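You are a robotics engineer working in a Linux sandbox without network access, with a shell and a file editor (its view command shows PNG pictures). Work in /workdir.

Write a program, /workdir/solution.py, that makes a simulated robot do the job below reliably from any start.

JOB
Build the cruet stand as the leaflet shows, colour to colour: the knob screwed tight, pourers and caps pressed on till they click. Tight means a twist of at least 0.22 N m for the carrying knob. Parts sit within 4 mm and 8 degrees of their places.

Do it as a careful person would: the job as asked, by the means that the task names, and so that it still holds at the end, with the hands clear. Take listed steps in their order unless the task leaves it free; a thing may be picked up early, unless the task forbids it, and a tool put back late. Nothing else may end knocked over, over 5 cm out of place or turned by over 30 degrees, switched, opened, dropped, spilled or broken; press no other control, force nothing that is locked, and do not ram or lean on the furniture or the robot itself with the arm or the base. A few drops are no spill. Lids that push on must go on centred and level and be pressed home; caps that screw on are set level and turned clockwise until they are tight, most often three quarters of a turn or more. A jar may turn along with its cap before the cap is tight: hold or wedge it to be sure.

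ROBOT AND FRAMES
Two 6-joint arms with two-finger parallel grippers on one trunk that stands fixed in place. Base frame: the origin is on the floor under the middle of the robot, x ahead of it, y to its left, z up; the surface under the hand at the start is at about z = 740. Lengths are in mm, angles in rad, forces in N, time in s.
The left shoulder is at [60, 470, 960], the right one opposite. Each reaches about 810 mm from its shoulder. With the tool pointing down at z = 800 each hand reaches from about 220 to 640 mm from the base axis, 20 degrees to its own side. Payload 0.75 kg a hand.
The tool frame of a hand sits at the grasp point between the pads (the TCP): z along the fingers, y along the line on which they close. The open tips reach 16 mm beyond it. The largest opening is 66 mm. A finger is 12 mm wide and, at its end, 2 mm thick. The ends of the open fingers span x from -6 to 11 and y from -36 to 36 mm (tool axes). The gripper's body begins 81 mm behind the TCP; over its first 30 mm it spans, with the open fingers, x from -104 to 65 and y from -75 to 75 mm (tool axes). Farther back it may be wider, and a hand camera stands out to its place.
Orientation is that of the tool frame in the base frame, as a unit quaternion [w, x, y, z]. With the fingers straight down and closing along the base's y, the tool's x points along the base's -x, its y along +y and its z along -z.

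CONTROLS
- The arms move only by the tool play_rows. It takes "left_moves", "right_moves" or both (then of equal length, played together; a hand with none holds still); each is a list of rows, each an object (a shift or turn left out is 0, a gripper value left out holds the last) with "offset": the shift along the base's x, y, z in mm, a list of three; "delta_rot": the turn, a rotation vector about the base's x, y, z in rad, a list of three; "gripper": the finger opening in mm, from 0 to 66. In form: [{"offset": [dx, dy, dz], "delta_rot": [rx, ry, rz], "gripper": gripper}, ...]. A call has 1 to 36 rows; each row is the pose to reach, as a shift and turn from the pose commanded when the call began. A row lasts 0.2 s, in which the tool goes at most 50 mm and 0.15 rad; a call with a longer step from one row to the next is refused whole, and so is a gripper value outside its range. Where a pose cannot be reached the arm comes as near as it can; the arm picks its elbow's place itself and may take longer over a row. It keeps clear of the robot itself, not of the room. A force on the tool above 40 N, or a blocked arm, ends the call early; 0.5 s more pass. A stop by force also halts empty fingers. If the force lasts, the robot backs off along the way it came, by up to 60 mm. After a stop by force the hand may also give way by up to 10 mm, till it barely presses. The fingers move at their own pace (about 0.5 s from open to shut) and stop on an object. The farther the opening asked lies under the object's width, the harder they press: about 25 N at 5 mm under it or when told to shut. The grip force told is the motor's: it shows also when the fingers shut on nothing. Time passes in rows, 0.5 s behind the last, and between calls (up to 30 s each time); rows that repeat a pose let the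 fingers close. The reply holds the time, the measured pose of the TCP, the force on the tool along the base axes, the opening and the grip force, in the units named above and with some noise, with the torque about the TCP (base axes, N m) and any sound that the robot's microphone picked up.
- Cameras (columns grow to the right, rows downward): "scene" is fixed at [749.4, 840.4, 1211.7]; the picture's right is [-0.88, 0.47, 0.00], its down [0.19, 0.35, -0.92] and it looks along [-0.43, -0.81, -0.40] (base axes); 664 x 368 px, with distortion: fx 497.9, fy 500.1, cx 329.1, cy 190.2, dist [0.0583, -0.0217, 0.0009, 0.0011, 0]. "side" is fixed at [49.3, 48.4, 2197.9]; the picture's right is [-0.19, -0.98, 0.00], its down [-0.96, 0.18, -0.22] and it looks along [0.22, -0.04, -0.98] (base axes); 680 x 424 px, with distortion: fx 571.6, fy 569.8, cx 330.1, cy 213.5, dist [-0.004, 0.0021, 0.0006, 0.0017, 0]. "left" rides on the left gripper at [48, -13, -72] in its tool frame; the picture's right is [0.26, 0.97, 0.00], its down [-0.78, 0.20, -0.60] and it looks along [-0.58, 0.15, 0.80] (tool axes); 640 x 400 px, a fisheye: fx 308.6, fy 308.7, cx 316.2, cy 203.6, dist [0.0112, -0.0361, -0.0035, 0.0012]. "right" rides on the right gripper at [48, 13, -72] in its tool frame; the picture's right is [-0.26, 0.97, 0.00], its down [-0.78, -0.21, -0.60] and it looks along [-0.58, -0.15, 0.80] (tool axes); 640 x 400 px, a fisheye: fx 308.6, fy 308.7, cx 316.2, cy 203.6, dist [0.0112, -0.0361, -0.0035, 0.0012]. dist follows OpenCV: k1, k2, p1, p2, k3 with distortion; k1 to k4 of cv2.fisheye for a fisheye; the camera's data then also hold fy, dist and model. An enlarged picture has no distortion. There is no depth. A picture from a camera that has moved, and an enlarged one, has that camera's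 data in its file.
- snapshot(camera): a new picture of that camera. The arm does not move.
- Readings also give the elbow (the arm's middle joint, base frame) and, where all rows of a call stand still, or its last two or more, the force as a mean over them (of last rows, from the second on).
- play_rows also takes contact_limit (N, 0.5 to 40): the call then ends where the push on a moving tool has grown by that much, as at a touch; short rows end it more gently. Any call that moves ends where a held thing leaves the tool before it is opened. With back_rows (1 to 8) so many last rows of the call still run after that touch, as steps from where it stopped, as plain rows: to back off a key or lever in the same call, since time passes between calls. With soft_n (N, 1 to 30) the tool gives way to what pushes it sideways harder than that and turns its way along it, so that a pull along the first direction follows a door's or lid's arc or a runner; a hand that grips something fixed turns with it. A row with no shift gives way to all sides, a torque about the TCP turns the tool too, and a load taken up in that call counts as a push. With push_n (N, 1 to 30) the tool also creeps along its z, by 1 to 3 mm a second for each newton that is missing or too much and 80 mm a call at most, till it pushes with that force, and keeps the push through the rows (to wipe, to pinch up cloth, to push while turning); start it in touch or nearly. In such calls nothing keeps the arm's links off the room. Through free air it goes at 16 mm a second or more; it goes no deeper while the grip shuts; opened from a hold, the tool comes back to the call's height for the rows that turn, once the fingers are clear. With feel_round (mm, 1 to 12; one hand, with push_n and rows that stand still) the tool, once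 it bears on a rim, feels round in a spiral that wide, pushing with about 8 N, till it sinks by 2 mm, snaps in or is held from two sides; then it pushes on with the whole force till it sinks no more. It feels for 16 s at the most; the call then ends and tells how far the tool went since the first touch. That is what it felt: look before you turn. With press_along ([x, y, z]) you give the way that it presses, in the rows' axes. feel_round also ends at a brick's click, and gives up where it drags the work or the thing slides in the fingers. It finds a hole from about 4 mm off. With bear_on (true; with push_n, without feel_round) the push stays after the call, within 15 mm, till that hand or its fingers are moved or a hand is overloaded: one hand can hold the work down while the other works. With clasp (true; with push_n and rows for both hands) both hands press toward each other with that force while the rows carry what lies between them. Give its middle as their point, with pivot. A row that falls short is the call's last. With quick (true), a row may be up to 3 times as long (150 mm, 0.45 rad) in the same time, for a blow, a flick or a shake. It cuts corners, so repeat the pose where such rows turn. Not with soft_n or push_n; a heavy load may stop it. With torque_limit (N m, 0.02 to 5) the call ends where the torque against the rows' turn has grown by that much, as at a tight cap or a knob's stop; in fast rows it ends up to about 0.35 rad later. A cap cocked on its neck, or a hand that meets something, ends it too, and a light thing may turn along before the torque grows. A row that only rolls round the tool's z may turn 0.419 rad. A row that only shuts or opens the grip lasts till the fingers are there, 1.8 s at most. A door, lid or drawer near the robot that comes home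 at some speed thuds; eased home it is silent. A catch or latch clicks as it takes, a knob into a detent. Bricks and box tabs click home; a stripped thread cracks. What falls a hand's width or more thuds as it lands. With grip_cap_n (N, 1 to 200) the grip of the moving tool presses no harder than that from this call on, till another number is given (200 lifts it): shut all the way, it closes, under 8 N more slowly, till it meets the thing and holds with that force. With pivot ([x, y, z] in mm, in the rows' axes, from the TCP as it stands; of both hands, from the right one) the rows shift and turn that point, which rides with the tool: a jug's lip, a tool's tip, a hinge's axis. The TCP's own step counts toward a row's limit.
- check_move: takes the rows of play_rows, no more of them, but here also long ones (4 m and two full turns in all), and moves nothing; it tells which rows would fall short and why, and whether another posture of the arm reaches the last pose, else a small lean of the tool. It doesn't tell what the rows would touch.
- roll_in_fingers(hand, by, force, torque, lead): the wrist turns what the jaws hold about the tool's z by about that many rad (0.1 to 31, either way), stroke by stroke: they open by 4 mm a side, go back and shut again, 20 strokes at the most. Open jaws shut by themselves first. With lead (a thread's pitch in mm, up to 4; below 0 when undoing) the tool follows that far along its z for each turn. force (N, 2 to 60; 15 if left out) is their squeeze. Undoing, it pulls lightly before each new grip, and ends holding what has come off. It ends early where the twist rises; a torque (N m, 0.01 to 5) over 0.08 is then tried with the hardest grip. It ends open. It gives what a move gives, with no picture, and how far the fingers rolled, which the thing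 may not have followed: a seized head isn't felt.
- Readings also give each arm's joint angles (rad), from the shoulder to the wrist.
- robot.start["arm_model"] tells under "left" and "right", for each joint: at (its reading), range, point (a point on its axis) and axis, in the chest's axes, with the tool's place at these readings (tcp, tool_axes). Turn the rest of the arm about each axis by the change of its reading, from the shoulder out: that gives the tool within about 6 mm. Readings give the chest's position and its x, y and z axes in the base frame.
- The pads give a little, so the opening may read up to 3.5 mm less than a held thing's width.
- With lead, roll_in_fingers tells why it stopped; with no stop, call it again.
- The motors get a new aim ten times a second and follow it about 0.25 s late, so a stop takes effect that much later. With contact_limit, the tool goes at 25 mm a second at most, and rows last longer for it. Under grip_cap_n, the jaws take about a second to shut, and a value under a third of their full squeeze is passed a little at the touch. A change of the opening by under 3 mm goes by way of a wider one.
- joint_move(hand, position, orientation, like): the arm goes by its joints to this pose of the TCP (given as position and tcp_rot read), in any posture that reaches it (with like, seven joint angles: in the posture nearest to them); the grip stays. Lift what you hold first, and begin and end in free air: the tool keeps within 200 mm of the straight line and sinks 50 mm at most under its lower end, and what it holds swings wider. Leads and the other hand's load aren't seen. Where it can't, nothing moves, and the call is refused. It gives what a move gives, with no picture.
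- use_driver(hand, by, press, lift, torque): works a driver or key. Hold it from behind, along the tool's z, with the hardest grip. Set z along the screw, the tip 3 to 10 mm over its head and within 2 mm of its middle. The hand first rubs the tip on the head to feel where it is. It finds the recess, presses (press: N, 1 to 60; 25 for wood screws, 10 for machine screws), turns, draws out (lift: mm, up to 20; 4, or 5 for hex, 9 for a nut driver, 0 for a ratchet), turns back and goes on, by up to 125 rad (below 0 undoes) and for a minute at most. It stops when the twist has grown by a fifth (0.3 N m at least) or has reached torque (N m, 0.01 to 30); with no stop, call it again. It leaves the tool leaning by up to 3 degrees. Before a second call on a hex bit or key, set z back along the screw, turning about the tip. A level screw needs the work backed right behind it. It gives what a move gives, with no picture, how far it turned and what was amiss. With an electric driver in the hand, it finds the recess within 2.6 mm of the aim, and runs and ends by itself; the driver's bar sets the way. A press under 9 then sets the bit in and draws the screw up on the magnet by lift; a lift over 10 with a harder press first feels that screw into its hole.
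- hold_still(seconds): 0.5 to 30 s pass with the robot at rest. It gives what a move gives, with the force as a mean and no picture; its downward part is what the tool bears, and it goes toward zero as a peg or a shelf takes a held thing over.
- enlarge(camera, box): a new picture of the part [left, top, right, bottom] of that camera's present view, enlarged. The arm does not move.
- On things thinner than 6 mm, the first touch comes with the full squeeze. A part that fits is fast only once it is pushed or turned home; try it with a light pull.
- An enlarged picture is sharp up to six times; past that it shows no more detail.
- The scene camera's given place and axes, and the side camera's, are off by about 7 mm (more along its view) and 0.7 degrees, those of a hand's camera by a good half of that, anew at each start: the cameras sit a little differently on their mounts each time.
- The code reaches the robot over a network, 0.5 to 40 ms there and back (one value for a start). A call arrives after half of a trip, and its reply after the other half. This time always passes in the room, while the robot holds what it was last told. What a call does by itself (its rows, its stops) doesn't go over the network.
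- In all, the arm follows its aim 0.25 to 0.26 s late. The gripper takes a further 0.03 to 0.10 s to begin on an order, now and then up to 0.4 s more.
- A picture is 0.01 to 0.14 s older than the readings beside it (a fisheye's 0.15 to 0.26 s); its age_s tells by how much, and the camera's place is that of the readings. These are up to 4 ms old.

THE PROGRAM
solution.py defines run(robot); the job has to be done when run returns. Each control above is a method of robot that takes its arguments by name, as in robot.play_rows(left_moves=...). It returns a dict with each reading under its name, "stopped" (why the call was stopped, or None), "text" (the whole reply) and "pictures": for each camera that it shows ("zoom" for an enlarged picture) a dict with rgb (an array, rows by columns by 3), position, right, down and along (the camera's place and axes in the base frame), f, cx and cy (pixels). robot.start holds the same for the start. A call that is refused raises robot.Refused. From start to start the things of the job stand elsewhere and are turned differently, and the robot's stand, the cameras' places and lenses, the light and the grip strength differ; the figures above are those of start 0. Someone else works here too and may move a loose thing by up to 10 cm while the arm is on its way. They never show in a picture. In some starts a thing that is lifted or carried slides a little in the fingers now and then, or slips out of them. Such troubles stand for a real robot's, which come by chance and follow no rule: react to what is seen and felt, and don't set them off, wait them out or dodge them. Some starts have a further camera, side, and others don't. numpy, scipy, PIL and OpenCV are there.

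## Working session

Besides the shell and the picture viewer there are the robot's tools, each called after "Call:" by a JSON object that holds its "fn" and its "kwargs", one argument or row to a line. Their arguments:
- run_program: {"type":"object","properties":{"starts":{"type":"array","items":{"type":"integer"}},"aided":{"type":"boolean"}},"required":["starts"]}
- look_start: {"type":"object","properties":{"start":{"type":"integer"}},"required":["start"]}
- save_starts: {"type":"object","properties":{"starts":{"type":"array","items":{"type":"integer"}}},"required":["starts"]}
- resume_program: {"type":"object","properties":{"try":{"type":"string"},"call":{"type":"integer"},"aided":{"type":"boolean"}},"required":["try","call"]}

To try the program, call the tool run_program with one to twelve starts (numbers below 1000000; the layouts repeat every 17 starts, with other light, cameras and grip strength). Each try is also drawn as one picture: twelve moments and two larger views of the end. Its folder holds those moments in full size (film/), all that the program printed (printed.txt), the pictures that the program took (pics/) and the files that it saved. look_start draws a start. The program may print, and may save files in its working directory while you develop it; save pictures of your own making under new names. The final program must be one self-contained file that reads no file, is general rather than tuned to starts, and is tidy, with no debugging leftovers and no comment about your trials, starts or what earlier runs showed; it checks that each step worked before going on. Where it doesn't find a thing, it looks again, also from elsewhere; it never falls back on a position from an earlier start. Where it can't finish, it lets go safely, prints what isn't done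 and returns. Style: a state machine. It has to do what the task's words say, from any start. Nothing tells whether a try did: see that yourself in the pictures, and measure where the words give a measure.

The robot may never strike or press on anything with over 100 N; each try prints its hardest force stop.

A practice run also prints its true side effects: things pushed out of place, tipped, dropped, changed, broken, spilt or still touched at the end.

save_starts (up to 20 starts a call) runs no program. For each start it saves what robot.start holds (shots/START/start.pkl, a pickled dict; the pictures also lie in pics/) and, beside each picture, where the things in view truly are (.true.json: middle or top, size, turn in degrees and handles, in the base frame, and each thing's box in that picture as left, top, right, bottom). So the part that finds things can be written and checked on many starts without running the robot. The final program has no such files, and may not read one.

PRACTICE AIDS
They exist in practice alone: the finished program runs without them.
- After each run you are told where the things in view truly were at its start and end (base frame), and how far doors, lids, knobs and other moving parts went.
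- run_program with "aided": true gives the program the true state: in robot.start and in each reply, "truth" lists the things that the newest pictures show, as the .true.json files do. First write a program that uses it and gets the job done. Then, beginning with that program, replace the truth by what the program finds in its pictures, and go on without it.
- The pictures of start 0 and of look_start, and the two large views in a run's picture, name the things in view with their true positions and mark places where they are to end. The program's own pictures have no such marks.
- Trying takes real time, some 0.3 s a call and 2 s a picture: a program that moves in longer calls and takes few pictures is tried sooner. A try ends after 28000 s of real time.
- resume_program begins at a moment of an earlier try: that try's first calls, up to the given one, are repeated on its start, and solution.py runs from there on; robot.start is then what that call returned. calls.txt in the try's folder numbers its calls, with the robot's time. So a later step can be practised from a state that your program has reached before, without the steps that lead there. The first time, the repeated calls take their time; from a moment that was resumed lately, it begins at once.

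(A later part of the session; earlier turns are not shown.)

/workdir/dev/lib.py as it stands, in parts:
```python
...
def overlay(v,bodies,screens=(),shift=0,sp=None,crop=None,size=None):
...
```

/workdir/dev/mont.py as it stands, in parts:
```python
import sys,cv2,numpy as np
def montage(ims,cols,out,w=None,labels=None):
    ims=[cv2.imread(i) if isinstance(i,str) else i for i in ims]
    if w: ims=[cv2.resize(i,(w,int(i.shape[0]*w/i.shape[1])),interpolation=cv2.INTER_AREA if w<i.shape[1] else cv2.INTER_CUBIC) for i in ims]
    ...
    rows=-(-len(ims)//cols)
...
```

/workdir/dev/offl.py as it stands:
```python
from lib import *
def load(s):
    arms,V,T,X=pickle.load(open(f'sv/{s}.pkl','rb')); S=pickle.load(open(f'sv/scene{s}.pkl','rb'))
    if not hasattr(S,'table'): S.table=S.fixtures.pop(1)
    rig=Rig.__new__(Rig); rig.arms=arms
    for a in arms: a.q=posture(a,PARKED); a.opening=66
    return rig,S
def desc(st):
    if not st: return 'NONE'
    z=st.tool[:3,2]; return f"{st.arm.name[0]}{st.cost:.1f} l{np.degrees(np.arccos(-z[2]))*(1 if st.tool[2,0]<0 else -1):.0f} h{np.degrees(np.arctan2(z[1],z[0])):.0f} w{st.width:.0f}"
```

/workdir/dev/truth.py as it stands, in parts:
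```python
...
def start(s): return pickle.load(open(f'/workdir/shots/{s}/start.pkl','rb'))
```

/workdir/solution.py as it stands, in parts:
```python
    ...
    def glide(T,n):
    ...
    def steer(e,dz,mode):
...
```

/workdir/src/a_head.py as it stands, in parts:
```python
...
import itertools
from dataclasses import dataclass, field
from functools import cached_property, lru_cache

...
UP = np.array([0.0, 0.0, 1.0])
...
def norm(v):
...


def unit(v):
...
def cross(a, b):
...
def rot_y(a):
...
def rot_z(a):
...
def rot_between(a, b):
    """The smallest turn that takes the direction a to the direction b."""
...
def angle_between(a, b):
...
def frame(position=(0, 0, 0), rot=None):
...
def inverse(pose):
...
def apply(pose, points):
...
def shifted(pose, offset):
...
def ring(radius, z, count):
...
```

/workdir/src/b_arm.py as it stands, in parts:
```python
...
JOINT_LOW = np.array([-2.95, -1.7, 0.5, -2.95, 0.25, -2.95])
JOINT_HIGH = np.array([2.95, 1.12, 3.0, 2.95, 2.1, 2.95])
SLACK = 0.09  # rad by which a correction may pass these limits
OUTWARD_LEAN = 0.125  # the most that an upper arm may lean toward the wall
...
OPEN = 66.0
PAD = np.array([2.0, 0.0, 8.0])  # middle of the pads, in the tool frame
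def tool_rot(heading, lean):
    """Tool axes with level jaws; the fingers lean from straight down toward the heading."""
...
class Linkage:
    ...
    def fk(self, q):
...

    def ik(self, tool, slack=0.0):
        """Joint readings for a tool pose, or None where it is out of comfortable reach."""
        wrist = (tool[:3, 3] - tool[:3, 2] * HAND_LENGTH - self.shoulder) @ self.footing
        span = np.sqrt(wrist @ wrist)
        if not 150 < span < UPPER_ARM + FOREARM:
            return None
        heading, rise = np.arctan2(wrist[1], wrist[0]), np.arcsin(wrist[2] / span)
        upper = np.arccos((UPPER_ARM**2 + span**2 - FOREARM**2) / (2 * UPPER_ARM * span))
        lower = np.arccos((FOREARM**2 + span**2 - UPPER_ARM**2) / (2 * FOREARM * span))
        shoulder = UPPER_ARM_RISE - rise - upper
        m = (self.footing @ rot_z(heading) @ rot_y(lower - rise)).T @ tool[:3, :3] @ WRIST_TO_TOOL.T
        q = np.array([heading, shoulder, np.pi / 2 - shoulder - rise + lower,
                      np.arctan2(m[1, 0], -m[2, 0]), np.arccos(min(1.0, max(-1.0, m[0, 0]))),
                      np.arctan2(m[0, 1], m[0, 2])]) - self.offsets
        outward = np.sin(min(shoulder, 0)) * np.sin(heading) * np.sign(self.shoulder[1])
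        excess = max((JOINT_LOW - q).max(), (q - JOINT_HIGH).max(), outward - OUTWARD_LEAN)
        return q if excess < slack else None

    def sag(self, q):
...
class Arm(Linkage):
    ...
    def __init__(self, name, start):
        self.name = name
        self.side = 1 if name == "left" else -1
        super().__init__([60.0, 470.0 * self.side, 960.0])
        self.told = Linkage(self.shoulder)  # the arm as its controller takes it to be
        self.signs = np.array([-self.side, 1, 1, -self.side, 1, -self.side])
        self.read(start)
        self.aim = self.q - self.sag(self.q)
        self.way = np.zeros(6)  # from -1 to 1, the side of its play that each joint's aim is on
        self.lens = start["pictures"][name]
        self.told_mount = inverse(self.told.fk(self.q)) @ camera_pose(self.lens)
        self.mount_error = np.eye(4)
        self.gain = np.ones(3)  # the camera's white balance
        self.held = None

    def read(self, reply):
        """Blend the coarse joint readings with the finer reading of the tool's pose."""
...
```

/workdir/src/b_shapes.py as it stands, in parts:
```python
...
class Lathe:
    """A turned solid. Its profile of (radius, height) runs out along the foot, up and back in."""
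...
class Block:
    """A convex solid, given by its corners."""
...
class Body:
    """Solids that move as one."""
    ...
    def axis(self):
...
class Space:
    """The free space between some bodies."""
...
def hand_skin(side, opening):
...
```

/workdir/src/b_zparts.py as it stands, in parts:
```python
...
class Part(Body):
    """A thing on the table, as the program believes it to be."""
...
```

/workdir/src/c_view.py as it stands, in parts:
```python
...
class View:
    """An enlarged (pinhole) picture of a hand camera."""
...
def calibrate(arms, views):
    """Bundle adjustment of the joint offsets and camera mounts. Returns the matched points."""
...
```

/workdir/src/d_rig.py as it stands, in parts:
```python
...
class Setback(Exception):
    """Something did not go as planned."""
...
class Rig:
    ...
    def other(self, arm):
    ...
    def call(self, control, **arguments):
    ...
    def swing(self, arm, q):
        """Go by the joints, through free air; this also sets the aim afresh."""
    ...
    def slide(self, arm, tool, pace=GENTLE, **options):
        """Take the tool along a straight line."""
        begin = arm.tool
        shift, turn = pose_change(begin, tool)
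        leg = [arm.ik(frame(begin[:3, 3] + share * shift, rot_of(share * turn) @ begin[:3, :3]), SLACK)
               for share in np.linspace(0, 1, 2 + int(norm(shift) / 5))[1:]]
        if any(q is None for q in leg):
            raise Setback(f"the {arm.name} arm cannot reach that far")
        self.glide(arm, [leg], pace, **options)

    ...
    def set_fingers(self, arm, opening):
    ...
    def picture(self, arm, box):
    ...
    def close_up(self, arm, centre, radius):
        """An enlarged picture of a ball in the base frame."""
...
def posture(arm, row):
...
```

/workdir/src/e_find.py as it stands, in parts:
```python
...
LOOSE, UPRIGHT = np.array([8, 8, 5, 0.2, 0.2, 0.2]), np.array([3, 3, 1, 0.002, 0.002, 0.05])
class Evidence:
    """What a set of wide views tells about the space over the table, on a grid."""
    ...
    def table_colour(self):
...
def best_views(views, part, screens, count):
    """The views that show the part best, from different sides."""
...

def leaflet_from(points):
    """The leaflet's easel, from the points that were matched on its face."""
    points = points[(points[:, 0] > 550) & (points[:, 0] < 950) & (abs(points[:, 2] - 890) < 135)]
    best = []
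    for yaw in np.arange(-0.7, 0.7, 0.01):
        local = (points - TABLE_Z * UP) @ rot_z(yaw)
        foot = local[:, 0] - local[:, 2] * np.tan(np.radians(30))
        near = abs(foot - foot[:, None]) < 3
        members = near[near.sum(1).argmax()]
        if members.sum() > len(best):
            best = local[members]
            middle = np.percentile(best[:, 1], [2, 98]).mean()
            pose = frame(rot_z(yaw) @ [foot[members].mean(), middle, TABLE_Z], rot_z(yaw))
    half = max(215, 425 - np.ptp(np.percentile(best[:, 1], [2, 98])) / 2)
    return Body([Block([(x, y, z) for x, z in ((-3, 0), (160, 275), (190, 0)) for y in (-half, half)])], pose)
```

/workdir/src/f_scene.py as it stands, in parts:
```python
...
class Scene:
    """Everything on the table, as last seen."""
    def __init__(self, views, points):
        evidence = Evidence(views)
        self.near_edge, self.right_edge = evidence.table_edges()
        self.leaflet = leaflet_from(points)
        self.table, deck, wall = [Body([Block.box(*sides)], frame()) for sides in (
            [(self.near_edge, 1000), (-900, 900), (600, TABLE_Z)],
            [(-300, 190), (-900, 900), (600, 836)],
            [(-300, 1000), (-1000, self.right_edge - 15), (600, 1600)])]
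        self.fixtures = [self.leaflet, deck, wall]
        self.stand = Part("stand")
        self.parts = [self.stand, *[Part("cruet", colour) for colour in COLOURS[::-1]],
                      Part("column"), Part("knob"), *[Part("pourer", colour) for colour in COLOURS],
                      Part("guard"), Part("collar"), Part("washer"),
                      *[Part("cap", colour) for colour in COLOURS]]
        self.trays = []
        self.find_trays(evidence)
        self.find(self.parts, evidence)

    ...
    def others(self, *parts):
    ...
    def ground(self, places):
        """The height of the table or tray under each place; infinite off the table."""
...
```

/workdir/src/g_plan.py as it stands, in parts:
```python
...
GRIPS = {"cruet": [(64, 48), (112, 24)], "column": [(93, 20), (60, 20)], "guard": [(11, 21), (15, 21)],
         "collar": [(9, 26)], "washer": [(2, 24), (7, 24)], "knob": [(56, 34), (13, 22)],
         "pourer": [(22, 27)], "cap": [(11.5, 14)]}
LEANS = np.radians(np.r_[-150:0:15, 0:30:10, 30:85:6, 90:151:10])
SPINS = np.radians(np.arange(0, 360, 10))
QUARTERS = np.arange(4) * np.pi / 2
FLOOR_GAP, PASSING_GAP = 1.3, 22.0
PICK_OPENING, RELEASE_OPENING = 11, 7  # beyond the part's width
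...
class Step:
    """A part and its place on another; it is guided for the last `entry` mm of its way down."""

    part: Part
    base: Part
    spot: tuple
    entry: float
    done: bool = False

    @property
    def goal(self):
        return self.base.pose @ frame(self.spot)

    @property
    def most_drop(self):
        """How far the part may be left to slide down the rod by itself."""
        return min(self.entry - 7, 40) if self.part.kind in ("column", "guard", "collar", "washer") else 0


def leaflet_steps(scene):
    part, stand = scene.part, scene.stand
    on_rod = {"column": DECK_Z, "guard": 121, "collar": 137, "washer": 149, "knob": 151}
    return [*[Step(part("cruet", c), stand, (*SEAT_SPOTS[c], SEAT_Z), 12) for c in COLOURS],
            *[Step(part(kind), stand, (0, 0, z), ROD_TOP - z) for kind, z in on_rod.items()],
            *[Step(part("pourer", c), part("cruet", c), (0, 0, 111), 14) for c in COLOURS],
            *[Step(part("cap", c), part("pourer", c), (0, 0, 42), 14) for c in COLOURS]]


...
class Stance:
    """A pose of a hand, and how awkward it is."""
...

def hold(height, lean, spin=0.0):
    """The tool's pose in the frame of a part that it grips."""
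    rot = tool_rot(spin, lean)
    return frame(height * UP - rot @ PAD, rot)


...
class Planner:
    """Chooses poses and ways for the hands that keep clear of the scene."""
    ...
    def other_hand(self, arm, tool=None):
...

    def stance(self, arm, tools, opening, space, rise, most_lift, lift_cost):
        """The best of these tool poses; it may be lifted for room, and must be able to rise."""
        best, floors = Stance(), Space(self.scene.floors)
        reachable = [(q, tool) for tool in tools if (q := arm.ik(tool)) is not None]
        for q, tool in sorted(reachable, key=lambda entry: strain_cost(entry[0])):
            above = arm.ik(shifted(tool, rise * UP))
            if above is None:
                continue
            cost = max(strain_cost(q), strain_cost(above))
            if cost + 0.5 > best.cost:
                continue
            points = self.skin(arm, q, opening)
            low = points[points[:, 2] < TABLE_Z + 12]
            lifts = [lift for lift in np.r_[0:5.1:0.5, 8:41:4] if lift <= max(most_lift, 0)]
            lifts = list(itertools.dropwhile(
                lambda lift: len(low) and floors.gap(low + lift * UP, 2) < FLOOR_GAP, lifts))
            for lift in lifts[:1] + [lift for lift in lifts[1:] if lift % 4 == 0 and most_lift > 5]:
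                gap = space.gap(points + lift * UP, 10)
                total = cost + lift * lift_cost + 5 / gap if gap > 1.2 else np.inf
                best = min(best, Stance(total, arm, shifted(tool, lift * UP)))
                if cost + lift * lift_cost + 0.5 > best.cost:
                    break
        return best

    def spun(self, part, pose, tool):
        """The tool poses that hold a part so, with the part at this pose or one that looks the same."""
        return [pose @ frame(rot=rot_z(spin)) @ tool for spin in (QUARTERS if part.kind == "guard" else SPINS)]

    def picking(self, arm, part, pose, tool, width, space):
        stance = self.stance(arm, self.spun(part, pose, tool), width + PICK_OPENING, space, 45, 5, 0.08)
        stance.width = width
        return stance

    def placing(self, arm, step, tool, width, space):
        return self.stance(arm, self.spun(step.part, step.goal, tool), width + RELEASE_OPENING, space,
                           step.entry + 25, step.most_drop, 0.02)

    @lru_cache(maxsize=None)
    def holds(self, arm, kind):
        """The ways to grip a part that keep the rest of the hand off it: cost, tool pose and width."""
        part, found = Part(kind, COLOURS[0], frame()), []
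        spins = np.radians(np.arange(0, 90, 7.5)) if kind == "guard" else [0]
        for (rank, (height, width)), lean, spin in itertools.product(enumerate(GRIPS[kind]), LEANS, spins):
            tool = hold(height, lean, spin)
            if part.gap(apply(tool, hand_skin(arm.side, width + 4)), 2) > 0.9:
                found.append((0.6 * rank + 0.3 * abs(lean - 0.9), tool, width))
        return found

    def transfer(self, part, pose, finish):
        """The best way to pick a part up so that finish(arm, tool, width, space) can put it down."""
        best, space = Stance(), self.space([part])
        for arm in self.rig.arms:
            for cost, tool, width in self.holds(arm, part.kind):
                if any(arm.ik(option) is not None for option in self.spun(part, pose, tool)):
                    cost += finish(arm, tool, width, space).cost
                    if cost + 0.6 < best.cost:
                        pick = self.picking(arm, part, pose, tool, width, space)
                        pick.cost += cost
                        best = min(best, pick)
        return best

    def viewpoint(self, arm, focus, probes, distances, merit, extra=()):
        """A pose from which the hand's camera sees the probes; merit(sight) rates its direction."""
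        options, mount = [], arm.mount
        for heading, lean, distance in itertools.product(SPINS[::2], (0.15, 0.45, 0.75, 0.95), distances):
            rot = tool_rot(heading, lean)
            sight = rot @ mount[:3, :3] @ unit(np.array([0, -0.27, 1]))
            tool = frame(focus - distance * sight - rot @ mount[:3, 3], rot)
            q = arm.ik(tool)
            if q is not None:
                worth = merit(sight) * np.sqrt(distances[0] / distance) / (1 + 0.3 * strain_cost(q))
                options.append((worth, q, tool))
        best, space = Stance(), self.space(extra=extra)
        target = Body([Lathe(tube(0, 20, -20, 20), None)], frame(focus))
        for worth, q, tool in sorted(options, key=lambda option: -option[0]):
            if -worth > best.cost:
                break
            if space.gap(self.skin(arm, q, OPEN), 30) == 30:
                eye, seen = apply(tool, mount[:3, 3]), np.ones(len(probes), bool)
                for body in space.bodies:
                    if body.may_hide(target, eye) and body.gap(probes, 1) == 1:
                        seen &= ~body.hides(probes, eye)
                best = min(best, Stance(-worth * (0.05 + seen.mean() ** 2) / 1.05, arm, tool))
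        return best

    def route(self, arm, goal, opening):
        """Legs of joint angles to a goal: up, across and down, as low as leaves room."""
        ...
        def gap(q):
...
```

```bash
cd /workdir && python - <<'EOF'
p='/workdir/src/g_plan.py'; s=open(p).read()
a=s.index('    def transfer(self'); b=s.index('    def viewpoint(self')
s=s[:a]+'''    def rated_holds(self, part, rate):
        """The holds for which rate(hold) finds a stance, with its cost added, the best first."""
        holds = [replace(hold, cost=hold.cost + rate(hold).cost)
                 for arm in self.rig.arms for hold in holds_of(arm, part.kind)]
        return sorted(filter(None, holds))

    def best_hold(self, part, pose, holds, space):
        """The hold that costs least, together with picking the part up from this pose."""
        best = Stance()
        for hold in itertools.takewhile(lambda hold: hold.cost + 0.7 < best.cost, holds):
            best = min(best, replace(hold, cost=hold.cost + self.picking(part, pose, hold, space).cost))
        return best

    def resting_poses(self, part):
        """Poses in which the part could be put down on roomy, level spots."""
        scene, space = self.scene, self.space([part], floors=False)
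        spots = np.array(list(itertools.product(np.arange(scene.near_edge + 45, 600, 25),
                                                np.arange(-450, 451, 25), [0.0])))
        spots[:, 2] = scene.ground(spots)
        rots = [rot_z(yaw) for yaw in (QUARTERS / 4 if part.kind == "guard" else [0])]
        if part.axis[2] < 0.3 and part.kind not in ("guard", "washer", "collar"):
            rots += [rot_z(yaw) @ rot_y(np.pi / 2) for yaw in np.radians([90, 135, 180, 225, 270])]
        for rot in rots:
            skin = part.skin[::4] @ rot.T
            origin = -np.r_[skin.mean(0)[:2], (part.skin @ rot[2]).min()]
            sole = (skin + origin)[skin[:, 2] + origin[2] < 3]
            sole = (sole[:, None] + ring(14, 0, 6)).reshape(-1, 3)
            room = np.array([space.gap(skin + origin + spot, 44) - 0.01 * norm(abs(spot[:2]) - [420, 150])
                             if (scene.ground(sole + spot) == spot[2]).all() and np.isfinite(spot[2]) else 0
                             for spot in spots])
            for _ in range(8 if len(rots) == 1 else 4):
                spot = spots[room.argmax()]
                if room.max() > 12:
                    yield frame(spot + origin, rot)
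                room[norm(spots - spot) < 90] = 0

    def transfer(self, step):
        """How to pick the part up, and the move to make: the step itself, or one that leads to it."""
        part, space = step.part, self.space([step.part])
        placeable = self.rated_holds(part, lambda hold: self.placing(step, hold, space))
        hold, move = self.best_hold(part, part.pose, placeable, space), step
        if hold.cost > AWKWARD:
            pickable = self.rated_holds(part, lambda hold: self.picking(part, part.pose, hold, space))
            for pose in self.resting_poses(part):
                first = self.best_hold(part, pose, pickable, space)
                if first:
                    first.cost += min(self.best_hold(part, pose, placeable, space).cost, 20 + norm(pose[:2, 3]))
                    if first < hold:
                        hold, move = first, Step(part, self.scene.table, pose, 0)
        if not hold:
            raise Setback(f"no hand can take hold of the {part}")
        return self.picking(part, part.pose, hold, space), move

'''+s[b:]
a=s.index('    def spun(self'); b=s.index('    def rated_holds(self')
s=s[:a]+'''    def picking(self, part, pose, hold, space):
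        return self.stance(hold, part.at(pose), PICK_OPENING, space, 45, 5, 0.08)

    def placing(self, step, hold, space):
        return self.stance(hold, step.part.at(step.goal), RELEASE_OPENING, space, step.entry + 25,
                           step.most_drop, 0.02)

'''+s[b:]
s=s.replace('''    def stance(self, arm, tools, opening, space, rise, most_lift, lift_cost):
        """The best of these tool poses; it may be lifted for room, and must be able to rise."""
        best, floors = Stance(), Space(self.scene.floors)
''','''    def stance(self, hold, part, play, space, rise, most_lift, lift_cost):
        """The best side from which to hold a part so; the hand may be lifted for room, and must be able to rise."""
        best, floors, arm, opening = Stance(), Space(self.scene.floors), hold.arm, hold.width + play
        tools = [part.pose @ frame(rot=rot_z(spin)) @ hold.tool
                 for spin in (QUARTERS if part.kind == "guard" else SPINS)]
''')
s=s.replace("Stance(total, arm, shifted(tool, lift * UP)))","Stance(total, arm, shifted(tool, lift * UP), hold.width))")
s=s.replace('''def hold(height, lean, spin=0.0):
    """The tool's pose in the frame of a part that it grips."""
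    rot = tool_rot(spin, lean)
    return frame(height * UP - rot @ PAD, rot)
''','''@lru_cache(maxsize=None)
def holds_of(arm, kind):
    """Stances in a part's own frame that grip it and keep the rest of the hand off it."""
    part, holds = Part(kind, COLOURS[0], frame()), []
    spins = np.radians(np.arange(0, 90, 7.5)) if kind == "guard" else [0]
    for (rank, (height, width)), lean, spin in itertools.product(enumerate(GRIPS[kind]), LEANS, spins):
        rot = tool_rot(spin, lean)
        tool = frame(height * UP - rot @ PAD, rot)
        if part.gap(apply(tool, hand_skin(arm.side, width + 4)), 2) > 0.9:
            holds.append(Stance(0.6 * rank + 0.3 * abs(lean - 0.8), arm, tool, width))
    return holds
''')
s=s.replace("    spot: tuple\n","    spot: np.ndarray\n").replace("self.base.pose @ frame(self.spot)","self.base.pose @ self.spot").replace("    base: Part\n","    base: Body\n")
s=s.replace("(*SEAT_SPOTS[c], SEAT_Z), 12","frame((*SEAT_SPOTS[c], SEAT_Z)), 12").replace("stand, (0, 0, z),","stand, frame(z * UP),").replace("(0, 0, 111), 14","frame(111 * UP), 14").replace("(0, 0, 42), 14","frame(42 * UP), 14")
s=s.replace('''        return min(self.entry - 7, 40) if self.part.kind in ("column", "guard", "collar", "washer") else 0''','''        slides = self.entry and self.part.kind in ("column", "guard", "collar", "washer")
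        return min(self.entry - 7, 40) if slides else 2''')
s=s.replace("FLOOR_GAP, PASSING_GAP","AWKWARD = 5.0  # the cost beyond which putting a part down in between is considered\nFLOOR_GAP, PASSING_GAP")
open(p,'w').write(s)
p='/workdir/src/a_head.py'; s=open(p).read()
s=s.replace("from dataclasses import dataclass, field\n","from dataclasses import dataclass, replace\nfrom enum import Enum, auto\n")
open(p,'w').write(s)
EOF
cd dev; cat > p1.py <<'EOF'
from offl import *
for s in map(int,sys.argv[1:]):
    rig,S=load(s); P=Planner(rig,S); steps=leaflet_steps(S); t=time.time(); out=[]
    for i,a in ((0,0),(9,1),(13,1)): steps[i:i+4]=sorted(steps[i:i+4],key=lambda st:-norm(apply(S.stand.pose,[*SEAT_SPOTS[st.part.colour],0])-rig.arms[a].shoulder))
    for st in steps:
        m=f'{st.part.kind[:4]}{(st.part.colour or " ")[0]}'
        for k in range(3 if st.part.pose is not None else 0):
            t0=time.time()
            try: b,mv=P.transfer(st)
            except Setback as e: out.append(m+' FAIL'); break
            m+=' '+desc(b)
            if mv is st:
                if k or b.cost>2: out.append(m)
                break
            m+=f' -> {mv.goal[:3,3].round()} {mv.goal[:3,2].round(1)} ({time.time()-t0:.0f}s)'; st.part.pose=mv.goal
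        else: out.append(m+' LOOP')
        st.part.pose=st.goal
    print(s%17,f'{time.time()-t:.0f}s',' | '.join(out),flush=True)
EOF
export OMP_NUM_THREADS=1 OPENBLAS_NUM_THREADS=1; seq 170 186 | xargs -P 2 -n 9 python p1.py
```

```text
9 40s coll  l3.4 l54 h-167 w26 | pourg r0.8 l36 h96 w27 -> [394. -75. 740.] [0. 0. 1.] (4s) l0.8 l30 h-40 w27 | capb r2.8 l54 h-52 w14
0 48s coll  l3.2 l30 h-154 w26 | capb r2.1 l-45 h-179 w14 | capy r2.1 l-15 h-147 w14 | capr FAIL
10 32s cruer l3.5 l46 h-25 w48 -> [395.  84. 764.] [-0.7 -0.7  0. ] (3s) l0.8 l-31 h28 w48 | coll  l2.6 l-60 h42 w26 | pourg FAIL | capb r2.1 l-45 h120 w14 | capg r2.5 l-30 h51 w14
1 40s coll  l3.4 l48 h29 w26 | pourb r0.8 l42 h-178 w27 -> [340.  50. 740.] [0. 0. 1.] (2s) l0.8 l30 h20 w27 | capb r3.7 l60 h111 w14
11 52s coll  l3.2 l20 h-165 w26 | capb r2.4 l-30 h-59 w14 | capr r2.3 l10 h28 w14
2 51s cruer l0.8 l30 h-8 w48 -> [313. 352. 764.] [0. 1. 0.] (7s) l0.7 l-48 h-90 w48 | coll  l3.3 l54 h-78 w26 | capr r2.5 l-30 h65 w14 | capy r2.4 l-25 h134 w14
12 34s coll  l2.4 l10 h-17 w26 | capy r3.6 l-20 h-84 w14
3 40s coll  l2.7 l-45 h-100 w26 | capb r3.8 l48 h84 w14 | capr r2.1 l10 h71 w14
13 51s crueg FAIL | coll  l2.3 l10 h87 w26 | capb r2.5 l-30 h61 w14 | capy r2.1 l-15 h179 w14 | capr r2.1 l10 h70 w14
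4 41s crueb LOOP | capg r3.2 l-31 h-175 w14 | capy r2.3 l-15 h-177 w14
5 45s coll  l3.3 l36 h83 w26 | capb r3.4 l-35 h169 w14 | capy r2.2 l-15 h175 w14
14 63s cruey LOOP | coll  l3.3 l54 h-111 w26 | capr r3.2 l30 h-132 w14 | capb r3.4 l36 h105 w14 | capy r3.7 l10 h-142 w14
6 45s coll  l3.3 l42 h-115 w26 | poury r3.4 l30 h138 w27 | capr r2.1 l-45 h-42 w14
15 47s cruer l0.9 l29 h-2 w48 -> [349. -41. 764.] [-0.7 -0.7  0. ] (5s) r0.8 l-12 h-14 w48 | coll  l3.3 l36 h120 w26 | capb r2.3 l54 h-70 w14 | capr r3.4 l-26 h77 w14
16 46s coll  l3.4 l36 h95 w26 | capg r2.5 l-45 h177 w14 | capb r3.4 l48 h110 w14 | capr r2.1 l-15 h-119 w14
7 68s coll  l3.3 l48 h-168 w26 | capb r2.2 l-45 h-58 w14 | capg r4.1 l11 h174 w14
8 45s coll  l3.5 l30 h91 w26 | capg r3.6 l1 h-29 w14
```

```bash
cd /workdir && python - <<'EOF'
p='/workdir/src/b_arm.py'; s=open(p).read()
s=s.replace("2.95, 1.12, 3.0","2.95, 1.19, 3.0")
s=s.replace("SLACK = 0.09  # rad by which a correction may pass these limits","SLACK = np.array([0.09, 0.028, 0.1, 0.09, 0.09, 0.09])  # by how much a correction may pass these")
s=s.replace("def ik(self, tool, slack=0.0):","def ik(self, tool, lenient=False):")
s=s.replace('''        excess = max((JOINT_LOW - q).max(), (q - JOINT_HIGH).max(), outward - OUTWARD_LEAN)
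        return q if excess < slack else None
''','''        within = (np.maximum(JOINT_LOW - q, q - JOINT_HIGH) < lenient * SLACK).all()
        return q if within and outward < OUTWARD_LEAN + 0.03 * lenient else None
''')
open(p,'w').write(s)
EOF
sed -i 's/, SLACK)/, lenient=True)/' src/d_rig.py src/g_plan.py
cd dev; python - <<'EOF'
from offl import *
ims=[]
for s in (183,180):
    rig,S=load(s); arms,V,T,X=pickle.load(open(f'sv/{s}.pkl','rb')); print(S.leaflet.bounds)
    for v in best_views(V,S.leaflet,[],3): ims.append(cv2.resize(overlay(v,[S.leaflet]),(500,500),interpolation=cv2.INTER_AREA))
montage(ims,3,'a.png')
EOF
```

```text
(array([  -3.  , -255.13,    0.  ]), array([190.  , 255.13, 275.  ]))
(array([  -3.  , -242.29,    0.  ]), array([190.  , 242.29, 275.  ]))
```

View /workdir/dev/a.png

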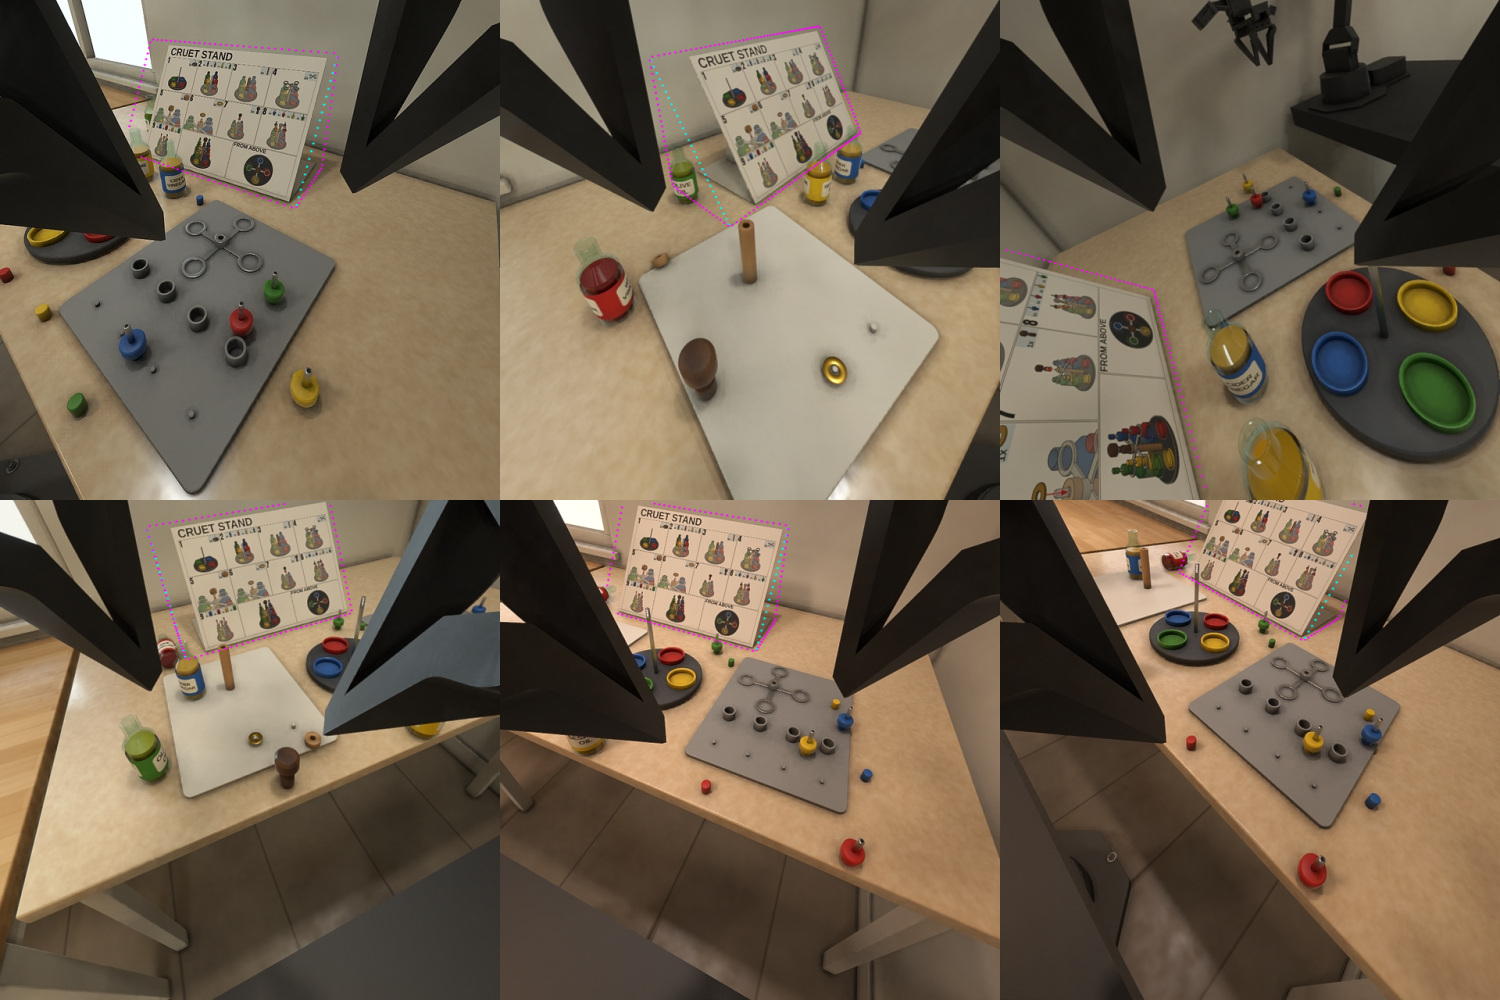

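```bash
cd /workdir/dev; cat > lf.py <<'EOF'
from offl import *
def board(w,h): return [Block([(z*np.tan(np.radians(30))+d,y,z) for z in (2,h) for y in (-w,w) for d in (0,.5)])]
for s in range(170,187):
    rig,S=load(s); arms,V,T,X=pickle.load(open(f'sv/{s}.pkl','rb')); t=time.time()
    def trial(w,h,pose):
        b=Body(board(w,h),pose); fit({b:np.array([3,10,1,.002,.002,.05])},vs,[],9,.3); return b
    vs=best_views(V,Body(board(210,260),S.leaflet.pose),[],5)
    R=[trial(210,260,S.leaflet.pose@frame([0,y,0])) for y in range(-60,61,15)]; b=max(R,key=lambda b:b.match)
    print(s,[round(float(r.match),2) for r in R],round(time.time()-t,1),(inverse(S.leaflet.pose)@b.pose)[:3,3],max((round(trial(w,h,b.pose).match,2),w,h) for w in (208,210,212,214) for h in (256,258,260,262,264)) if s<176 else '')
EOF
python lf.py
```

```text
170 [0.71, 0.67, 0.78, 0.95, 0.97, 0.71, 0.51, 0.67, 0.65] 1.1 [ 1.51 -6.32  4.66] (np.float64(0.97), 210, 260)
171 [0.65, 0.64, 0.64, 0.92, 0.96, 0.96, 0.69, 0.74, 0.76] 1.0 [1.92 1.95 3.54] (np.float64(0.97), 210, 264)
172 [0.67, 0.66, 0.6, 0.89, 0.96, 0.84, 0.63, 0.65, 0.68] 1.4 [1.46 2.43 4.1 ] (np.float64(0.96), 210, 262)
173 [0.68, 0.63, 0.62, 0.69, 0.96, 0.72, 0.58, 0.58, 0.59] 1.7 [ 2.02 -0.95  4.95] (np.float64(0.96), 210, 262)
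174 [0.64, 0.62, 0.63, 0.94, 0.94, 0.8, 0.56, 0.59, 0.62] 0.8 [1.66 2.01 3.26] (np.float64(0.95), 210, 262)
175 [0.7, 0.66, 0.69, 0.76, 0.9, 0.75, 0.64, 0.71, 0.67] 1.2 [ 1.69 -6.27  4.11] (np.float64(0.98), 210, 264)
176 [0.68, 0.63, 0.61, 0.75, 0.95, 0.79, 0.6, 0.61, 0.64] 0.9 [ 1.68 -0.24  4.13] 
177 [0.64, 0.65, 0.65, 0.78, 0.98, 0.98, 0.8, 0.64, 0.67] 0.9 [1.73 5.22 5.07] 
178 [0.7, 0.63, 0.66, 0.78, 0.97, 0.77, 0.65, 0.68, 0.69] 1.0 [ 1.79 -4.22  4.19] 
179 [0.67, 0.65, 0.64, 0.96, 0.98, 0.81, 0.64, 0.69, 0.71] 0.7 [ 1.41 -1.04  4.6 ] 
180 [0.72, 0.8, 0.96, 0.96, 0.96, 0.64, 0.66, 0.66, 0.67] 0.8 [  1.45 -20.45   3.76] 
181 [0.64, 0.6, 0.6, 0.98, 0.98, 0.98, 0.64, 0.67, 0.68] 1.6 [ 1.93 -2.92  4.32] 
182 [0.65, 0.65, 0.62, 0.98, 0.98, 0.98, 0.64, 0.62, 0.66] 1.4 [1.29 1.22 4.61] 
183 [0.61, 0.82, 0.95, 0.95, 0.77, 0.63, 0.66, 0.63, 0.63] 1.3 [  1.96 -27.03   4.18] 
184 [0.67, 0.64, 0.62, 0.71, 0.95, 0.95, 0.6, 0.64, 0.63] 1.5 [ 0.83 -4.95  3.61] 
185 [0.65, 0.68, 0.66, 0.97, 0.98, 0.98, 0.63, 0.61, 0.66] 1.2 [2.2  4.96 5.56] 
186 [0.69, 0.68, 0.76, 0.96, 0.96, 0.78, 0.64, 0.67, 0.63] 0.7 [ 1.79 -7.4   4.71] 
```

```bash
cd /workdir && python - <<'EOF'
p='/workdir/src/e_find.py'; s=open(p).read()
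s=s.replace("def leaflet_from(points):\n    \"\"\"The leaflet's easel, from the points that were matched on its face.\"\"\"","def find_leaflet(views, points):\n    \"\"\"The leaflet's easel, from the points that were matched on its face and from its outline.\"\"\"")
a=s.index("    half = max(215")
s=s[:a]+'''    face = [Block([(z * np.tan(np.radians(30)) + x, y, z) for x in (-0.5, 0) for y in (-210, 210) for z in (6, 264)])]
    views = best_views(views, Body(face, pose), [], 5)
    boards = [Body(face, pose @ frame([0, y, 0])) for y in range(-72, 73, 12)]
    for board in boards:
        fit({board: np.array([3, 10, 1, 0.002, 0.002, 0.05])}, views, [], 9, 0.3)
    easel = [(x, y, z) for x, z in ((-2, 0), (153, 268), (190, 0)) for y in (-212, 212)]
    return Body([Block(easel)], max(boards, key=lambda board: board.match).pose)


'''
open(p,'w').write(s)
p='/workdir/src/f_scene.py'; s=open(p).read()
s=s.replace("leaflet_from(points)","find_leaflet(views, points)")
open(p,'w').write(s)
EOF
cat > src/h_job.py <<'EOF'
# --------------------------------------------------------------------------- the job

IN_HAND = np.array([4, 4, 6, 0.1, 0.1, 0.05])
FIXED = np.array([2, 2, 1, 0.001, 0.001, 0.01])


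class State(Enum):
    SURVEY = auto()
    SEARCH = auto()
    CHOOSE = auto()
    LOOK = auto()
    REACH = auto()
    GRASP = auto()
    SET_DOWN = auto()
    CARRY = auto()
    ALIGN = auto()
    INSERT = auto()
    PRESS = auto()
    SCREW = auto()
    RELEASE = auto()
    CHECK = auto()
    INSPECT = auto()
    END = auto()


class Job:
    """The state machine. Each state is a method of the same name that returns the next state."""

    def __init__(self, robot):
        self.rig = Rig(robot)
        self.state = State.SURVEY

    def run(self):
        while self.state is not State.END:
            DEV.state(self)  # DEV
            self.state = getattr(self, self.state.name.lower())()

    # ----- helpers

    def travel(self, arm, tool, opening=None):
        q = arm.ik(tool, lenient=True)
        if q is None:
            raise Setback(f"the {arm.name} arm cannot reach that far")
        if norm(q - arm.q) > 0.08 or opening is not None and abs(opening - arm.opening) > 2:
            widest = max(arm.opening, opening or 0)
            self.rig.glide(arm, self.planner.route(arm, q, widest), grip=opening and min(opening, OPEN))

    def park(self, arm):
        self.travel(arm, arm.fk(posture(arm, PARKED)), None if arm.held else OPEN)

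    def nearest_arm(self, part):
        return min(self.rig.arms, key=lambda arm: norm(part.middle - arm.shoulder))

    def follow_stand(self):
        for step in self.steps:
            if step.done:
                step.part.pose = step.goal

    def tool_for(self, height):
        """The tool pose that holds the part square to its place, this far above it."""
        goal, grip = self.move.goal, self.arm.grip
        rot = (self.place.tool @ grip)[:3, :3]
        rot = rot_between(rot[:, 2], goal[:3, 2]) @ rot
        if self.part.kind == "guard":
            rot = max((goal[:3, :3] @ rot_z(spin) for spin in QUARTERS), key=lambda r: r[:, 0] @ rot[:, 0])
        return frame(goal[:3, 3] + height * UP, rot) @ inverse(grip)

    def miss(self):
        """From the part's foot to its place."""
        return self.move.goal[:3, 3] - self.part.foot

    def measure(self, reach):
        """Look at the held part and its place with both cameras."""
        arm, part, base = self.arm, self.part, self.step.base
        mouth = self.step.goal[:3, 3] + self.step.entry * UP
        pads = apply(arm.tool, PAD)
        near = pads + (mouth - pads) * min(0.5, 22 / norm(mouth - pads))
        size = {"cruet": 75, "guard": 85, "column": 55}.get(part.kind, 38)
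        views = [self.rig.close_up(arm, near, min(size, 50)),
                 self.rig.close_up(self.rig.other(arm), (part.foot + mouth) / 2, size)]
        before = part.pose, base.pose  # DEV
        shifts = fit({part: IN_HAND, base: FIXED}, views, self.scene.others(part, base), reach, 0.7)
        DEV.look("measure", views, [part, base], self.scene.others(part, base), shifts, before)  # DEV
        for body in (part, base):
            body.pose = shifted(body.pose, -shifts[0])
        arm.grip = inverse(views[0].tool) @ part.pose

    def lower_to(self, height):
        """A short step down that also corrects the part's place sideways."""
        self.rig.steer(self.arm, self.part.foot, self.miss() + height * UP)
        DEV.log("lower", height, self.miss())  # DEV

    # ----- states

    def survey(self):
        rig, views = self.rig, []
        for arm in rig.arms:
            rig.swing(arm, posture(arm, PARKED))
        for arm in rig.arms:
            for row in SURVEY:
                rig.swing(arm, posture(arm, row))
                views.append(rig.picture(arm, WIDE_BOX))
            rig.swing(arm, posture(arm, PARKED))
        points = calibrate(rig.arms, views)
        for arm in rig.arms:
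            arm.gain = TABLE_COLOUR / Evidence([v for v in views if v.arm is arm]).table_colour()
        self.scene = Scene(views, points)
        DEV.survey(self, views, points)  # DEV
        self.planner = Planner(rig, self.scene)
        self.steps = leaflet_steps(self.scene)
        return State.CHOOSE

    def choose(self):
        waiting = [step for step in self.steps if not step.done]
        if not waiting:
            return State.INSPECT
        alike = [step for step in waiting if step.part.kind == waiting[0].part.kind]
        self.step = max(alike, key=lambda step: norm(
            step.goal[:3, 3] - self.rig.arms[step.part.kind != "cruet"].shoulder))
        self.part = self.step.part
        return State.LOOK

    def look(self):
        part, arm = self.part, self.nearest_arm(self.part)
        self.park(self.rig.other(arm))
        probes = apply(part.pose, part.skin[::len(part.skin) // 20])
        stance = self.planner.viewpoint(arm, part.middle, probes, (220, 280, 340), lambda sight: 1 - 0.5 * sight[2])
        self.travel(arm, stance.tool, OPEN)
        self.views = [self.rig.close_up(arm, part.middle, part.radius + 30)]
        before = [part.pose]  # DEV
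        fit({part: UPRIGHT if part.axis[2] > 0.9999 else LOOSE / 4}, self.views, self.scene.others(part), 4, 0.3)
        DEV.look("look", self.views, [part], self.scene.others(part), None, before)  # DEV
        return State.REACH

    def reach(self):
        part = self.part
        self.pick, self.move = self.planner.transfer(self.step)
        self.arm = arm = self.pick.arm
        DEV.log("pick", DEV.desc(self.pick), self.move is self.step)  # DEV
        self.park(self.rig.other(arm))
        self.travel(arm, shifted(self.pick.tool, 28 * UP), self.pick.width + PICK_OPENING)
        hold = inverse(part.pose) @ self.pick.tool
        self.views.append(self.rig.close_up(arm, part.middle, part.radius + 15))
        before = [part.pose]  # DEV
        shifts = fit({part: LOOSE / 4}, self.views, self.scene.others(part), 4, 0.5)
        DEV.look("reach", self.views, [part], self.scene.others(part), shifts, before)  # DEV
        part.pose = shifted(part.pose, -shifts[-1])
        self.pick.tool = shifted(self.pick.tool, apply(part.pose @ hold, PAD) - apply(self.pick.tool, PAD))
        return State.GRASP

    def grasp(self):
        rig, arm, part, tool = self.rig, self.arm, self.part, self.pick.tool
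        rig.slide(arm, shifted(tool, 6 * UP))
        for share in (0.6, 0.9, 0.9, 0.9):
            miss = apply(tool, PAD) - apply(arm.tool, PAD)
            DEV.log("grasp miss", miss)  # DEV
            if miss[2] > -0.7:
                break
            rig.steer(arm, apply(arm.tool, PAD), miss * [1, 1, share])
        rig.set_fingers(arm, 0)
        DEV.log("closed", arm.opening, arm.grip_force, self.pick.width)  # DEV
        if abs(arm.opening - self.pick.width + 1.5) > 4:
            raise Setback(f"the fingers missed the {part}")
        arm.held, arm.grip = part, inverse(arm.tool) @ part.pose
        arm.grip[1, 3] = 0
        rig.slide(arm, shifted(arm.tool, 25 * UP))
        return State.CARRY if self.move is self.step else State.SET_DOWN

    def set_down(self):
        rig, arm = self.rig, self.arm
        self.place = self.planner.picking(self.part, self.move.goal, Stance(0, arm, inverse(arm.grip), self.pick.width),
                                          self.planner.space())
        self.travel(arm, self.tool_for(25))
        rig.slide(arm, self.tool_for(4))
        for height in (0, -2):
            self.lower_to(height)
        return State.RELEASE

    def carry(self):
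        rig, arm, step, scene = self.rig, self.arm, self.step, self.scene
        watcher = rig.other(arm)
        self.place = self.planner.placing(step, Stance(0, arm, inverse(arm.grip), self.pick.width), self.planner.space())
        DEV.log("place", DEV.desc(self.place))  # DEV
        hover, mouth = self.tool_for(step.entry + 12), step.goal[:3, 3] + step.entry * UP
        own_sight = unit(mouth - (hover @ arm.mount)[:3, 3])
        probes = mouth + np.vstack([ring(6, z, 6) for z in (0, 13, 20)])
        stance = self.planner.viewpoint(
            watcher, mouth, probes, (190, 240, 300), lambda sight: 0.2 + norm(cross(sight, own_sight)),
            self.planner.other_hand(watcher)[:1] + self.planner.other_hand(watcher, hover)[:1])
        DEV.log("watch", DEV.desc(stance))  # DEV
        self.travel(watcher, stance.tool, OPEN)
        view = rig.close_up(watcher, scene.stand.middle, 130)
        before = [scene.stand.pose]  # DEV
        fit({scene.stand: UPRIGHT}, [view], scene.others(scene.stand), 4, 0.1)
        DEV.look("stand", [view], [scene.stand], scene.others(scene.stand), None, before)  # DEV
        self.follow_stand()
        self.travel(arm, self.tool_for(step.entry + 24))
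        return State.ALIGN

    def align(self):
        self.measure(8)
        self.rig.slide(self.arm, self.tool_for(self.step.entry + 9))
        self.measure(3)
        return State.INSERT

    def insert(self):
        entry = self.step.entry
        DEV.log("miss", self.miss())  # DEV
        for height in (5, 2, -2, -6, -8):
            self.lower_to(entry + height)
        self.measure(3)
        DEV.log("miss", self.miss())  # DEV
        if -self.miss()[2] > entry - 3.5:
            raise Setback(f"the {self.part} did not go in")
        drop = (self.place.tool @ self.arm.grip)[2, 3] - self.step.goal[2, 3]
        if -self.miss()[2] > drop + 10:
            self.rig.slide(self.arm, self.tool_for(drop + 3))
        if self.part.kind in ("pourer", "cap"):
            return State.PRESS
        if self.part.kind == "knob":
            return State.SCREW
        self.lower_to(drop if drop > 2 else -2)
        return State.RELEASE

    def release(self):
        rig, arm = self.rig, self.arm
        rig.set_fingers(arm, self.pick.width + RELEASE_OPENING)
        arm.held = None
        self.part.pose = self.move.goal
        rig.slide(arm, shifted(arm.tool, 30 * UP))
        return State.CHECK if self.move is self.step else State.LOOK

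    def check(self):
        self.step.done = True
        return State.CHOOSE

    def inspect(self):
        for arm in self.rig.arms:
            self.park(arm)
        return State.END


def run(robot):
    Job(robot).run()
EOF
cat > dev/devrun.py <<'EOF'
"""solution.py for development: runs src/ with logging, checkpoints and resume."""
import sys; sys.path.insert(0,'/workdir/dev')
import lib, traceback, json
from lib import *
np.set_printoptions(precision=1)
class Counter:
    def __init__(s,robot,n): s.r=robot; s.n=n; s.start=robot.start; s.Refused=robot.Refused; s.clock=robot.start.get('clock',0)
    def __getattr__(s,name):
        def f(**k):
            s.n+=1; r=getattr(s.r,name)(**k); s.clock=r.get('clock',s.clock); s.last=name
            if r.get('truth'): DEV.truth.update({t['name']:t for t in r['truth']})
            odd=[l for l in r['text'].split('\n') if l and not l.startswith(('left','right','chest','clock'))]
            if name!='enlarge' and (odd or r['stopped']): DEV.log('!!',name,r['stopped'],odd)
            return r
        return f
class DEV:
    truth={}; k=0; cfg={}
    def log(*a): print(f'{DEV.c.n:4d} {DEV.c.clock:6.1f}',*[round(float(x),2) if isinstance(x,(float,np.floating)) else x for x in a],file=DEV.out,flush=True)
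    def desc(st):
        if not st: return 'NONE'
        z=st.tool[:3,2]; return f"{st.arm.name[0]}{st.cost:.1f} l{np.degrees(np.arccos(-z[2]))*(1 if st.tool[2,0]<0 else -1):.0f} h{np.degrees(np.arctan2(z[1],z[0])):.0f} w{st.width:.0f}"
    def state(job):
        DEV.log('==',job.state.name,getattr(job,'part',''),f'real {time.time()-DEV.t0:.0f}')
        if job.state.name in ('CHOOSE','CARRY','ALIGN','PRESS','SCREW','SEARCH','REACH','INSPECT'):
            if getattr(DEV.c,'last','')=='enlarge' and job.state.name!='REACH': job.rig.call('hold_still',seconds=.5)
            r,job.rig.robot=job.rig.robot,None
            os.makedirs('ck',exist_ok=True); pickle.dump(job,open(f'ck/{DEV.c.n}.pkl','wb')); job.rig.robot=r
            if job.state.name!='REACH': DEV.log('   checkpoint')
        if DEV.cfg.get('stop') and eval(DEV.cfg['stop'],dict(job=job,s=job.state.name,n=DEV.c.n,done=sum(s.done for s in getattr(job,'steps',[])))): raise KeyboardInterrupt
    def survey(job,views,points):
        DEV.log('calib',calibrate.dbg,' '.join(f'{p.kind[:3]}{p.match:.2f}' if p.pose is not None else f'NO {p}' for p in job.scene.parts))
        pickle.dump((job.rig.arms,views,dict(DEV.truth),points),open(f'survey{DEV.c.n}.pkl','wb'))
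    def look(tag,views,bodies,screens,shifts,before):
        os.makedirs('look',exist_ok=True); sh=np.zeros((len(views),3)) if shifts is None else shifts
        DEV.log(tag,*[f'| {b} m{b.match:.2f} d{b.middle-b.at(p).middle} t{np.degrees(angle_between(b.axis,UP)):.1f}' for b,p in zip(bodies,before)],'' if shifts is None else f'| link {shifts[-1]-shifts[0]}')
        cv2.imwrite(f'look/{DEV.c.n:04d}_{tag}.jpg',np.hstack([overlay(v,bodies,screens,s) for v,s in zip(views,sh)]),[cv2.IMWRITE_JPEG_QUALITY,88])
        pickle.dump((views,bodies,before,screens,sh),open(f'look/{DEV.c.n:04d}_{tag}.pkl','wb'))
lib.DEV=DEV
def run(robot):
    DEV.cfg=cfg=json.load(open('/workdir/dev/cfg.json')); DEV.out=open('log.txt','w'); DEV.t0=time.time()
    if robot.start.get('clock',1)>0:
        job=pickle.load(open(f"/workdir/runs/{cfg['try']}/ck/{cfg['call']}.pkl",'rb')); job.rig.robot=DEV.c=Counter(robot,cfg['call'])
        q=[a.q for a in job.rig.arms]; job.rig.call('hold_still',seconds=.5); DEV.log('resumed',[norm(a.q-x) for a,x in zip(job.rig.arms,q)])
    else: DEV.c=Counter(robot,0); job=Job(DEV.c)
    try:
        if cfg.get('exec'): exec(open(cfg['exec']).read(),dict(globals(),job=job,rig=job.rig))
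        else: job.run()
    except KeyboardInterrupt: DEV.log('STOP')
    except Exception: DEV.log('CRASH',traceback.format_exc())
    DEV.log('END real',time.time()-DEV.t0)
EOF
cat >> dev/lib.py <<'EOF'
def _slim(drop):
    return lambda self:{k:v for k,v in self.__dict__.items() if k not in drop}
View.__getstate__=_slim(('pyramid','clear_mask')); Lathe.__getstate__=_slim(('depth_table',)); Body.__getstate__=_slim(('skin',))
def _part(kind,colour,d):
    p=Part(kind,colour); p.__dict__.update(d); return p
Part.__reduce__=lambda p:(_part,(p.kind,p.colour,{k:v for k,v in p.__dict__.items() if k not in('pieces','skin','bounds','radius')}))
EOF
cat > dev/go.sh <<'EOF'
#!/bin/bash
# go.sh '{"stop": "done>=2", "try": "...", "call": n, "exec": "file"}'
echo "$1" > /workdir/dev/cfg.json; cp /workdir/dev/devrun.py /workdir/solution.py; cd /workdir/dev && python -c "import lib"; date
EOF
chmod +x dev/go.sh; sed -i 's/self.lens = start\["pictures"\]\[name\]/self.lens = start["pictures"][name]/' src/b_arm.py; dev/go.sh '{"stop":"s==\"SCREW\""}'
```

```text
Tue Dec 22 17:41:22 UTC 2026
```

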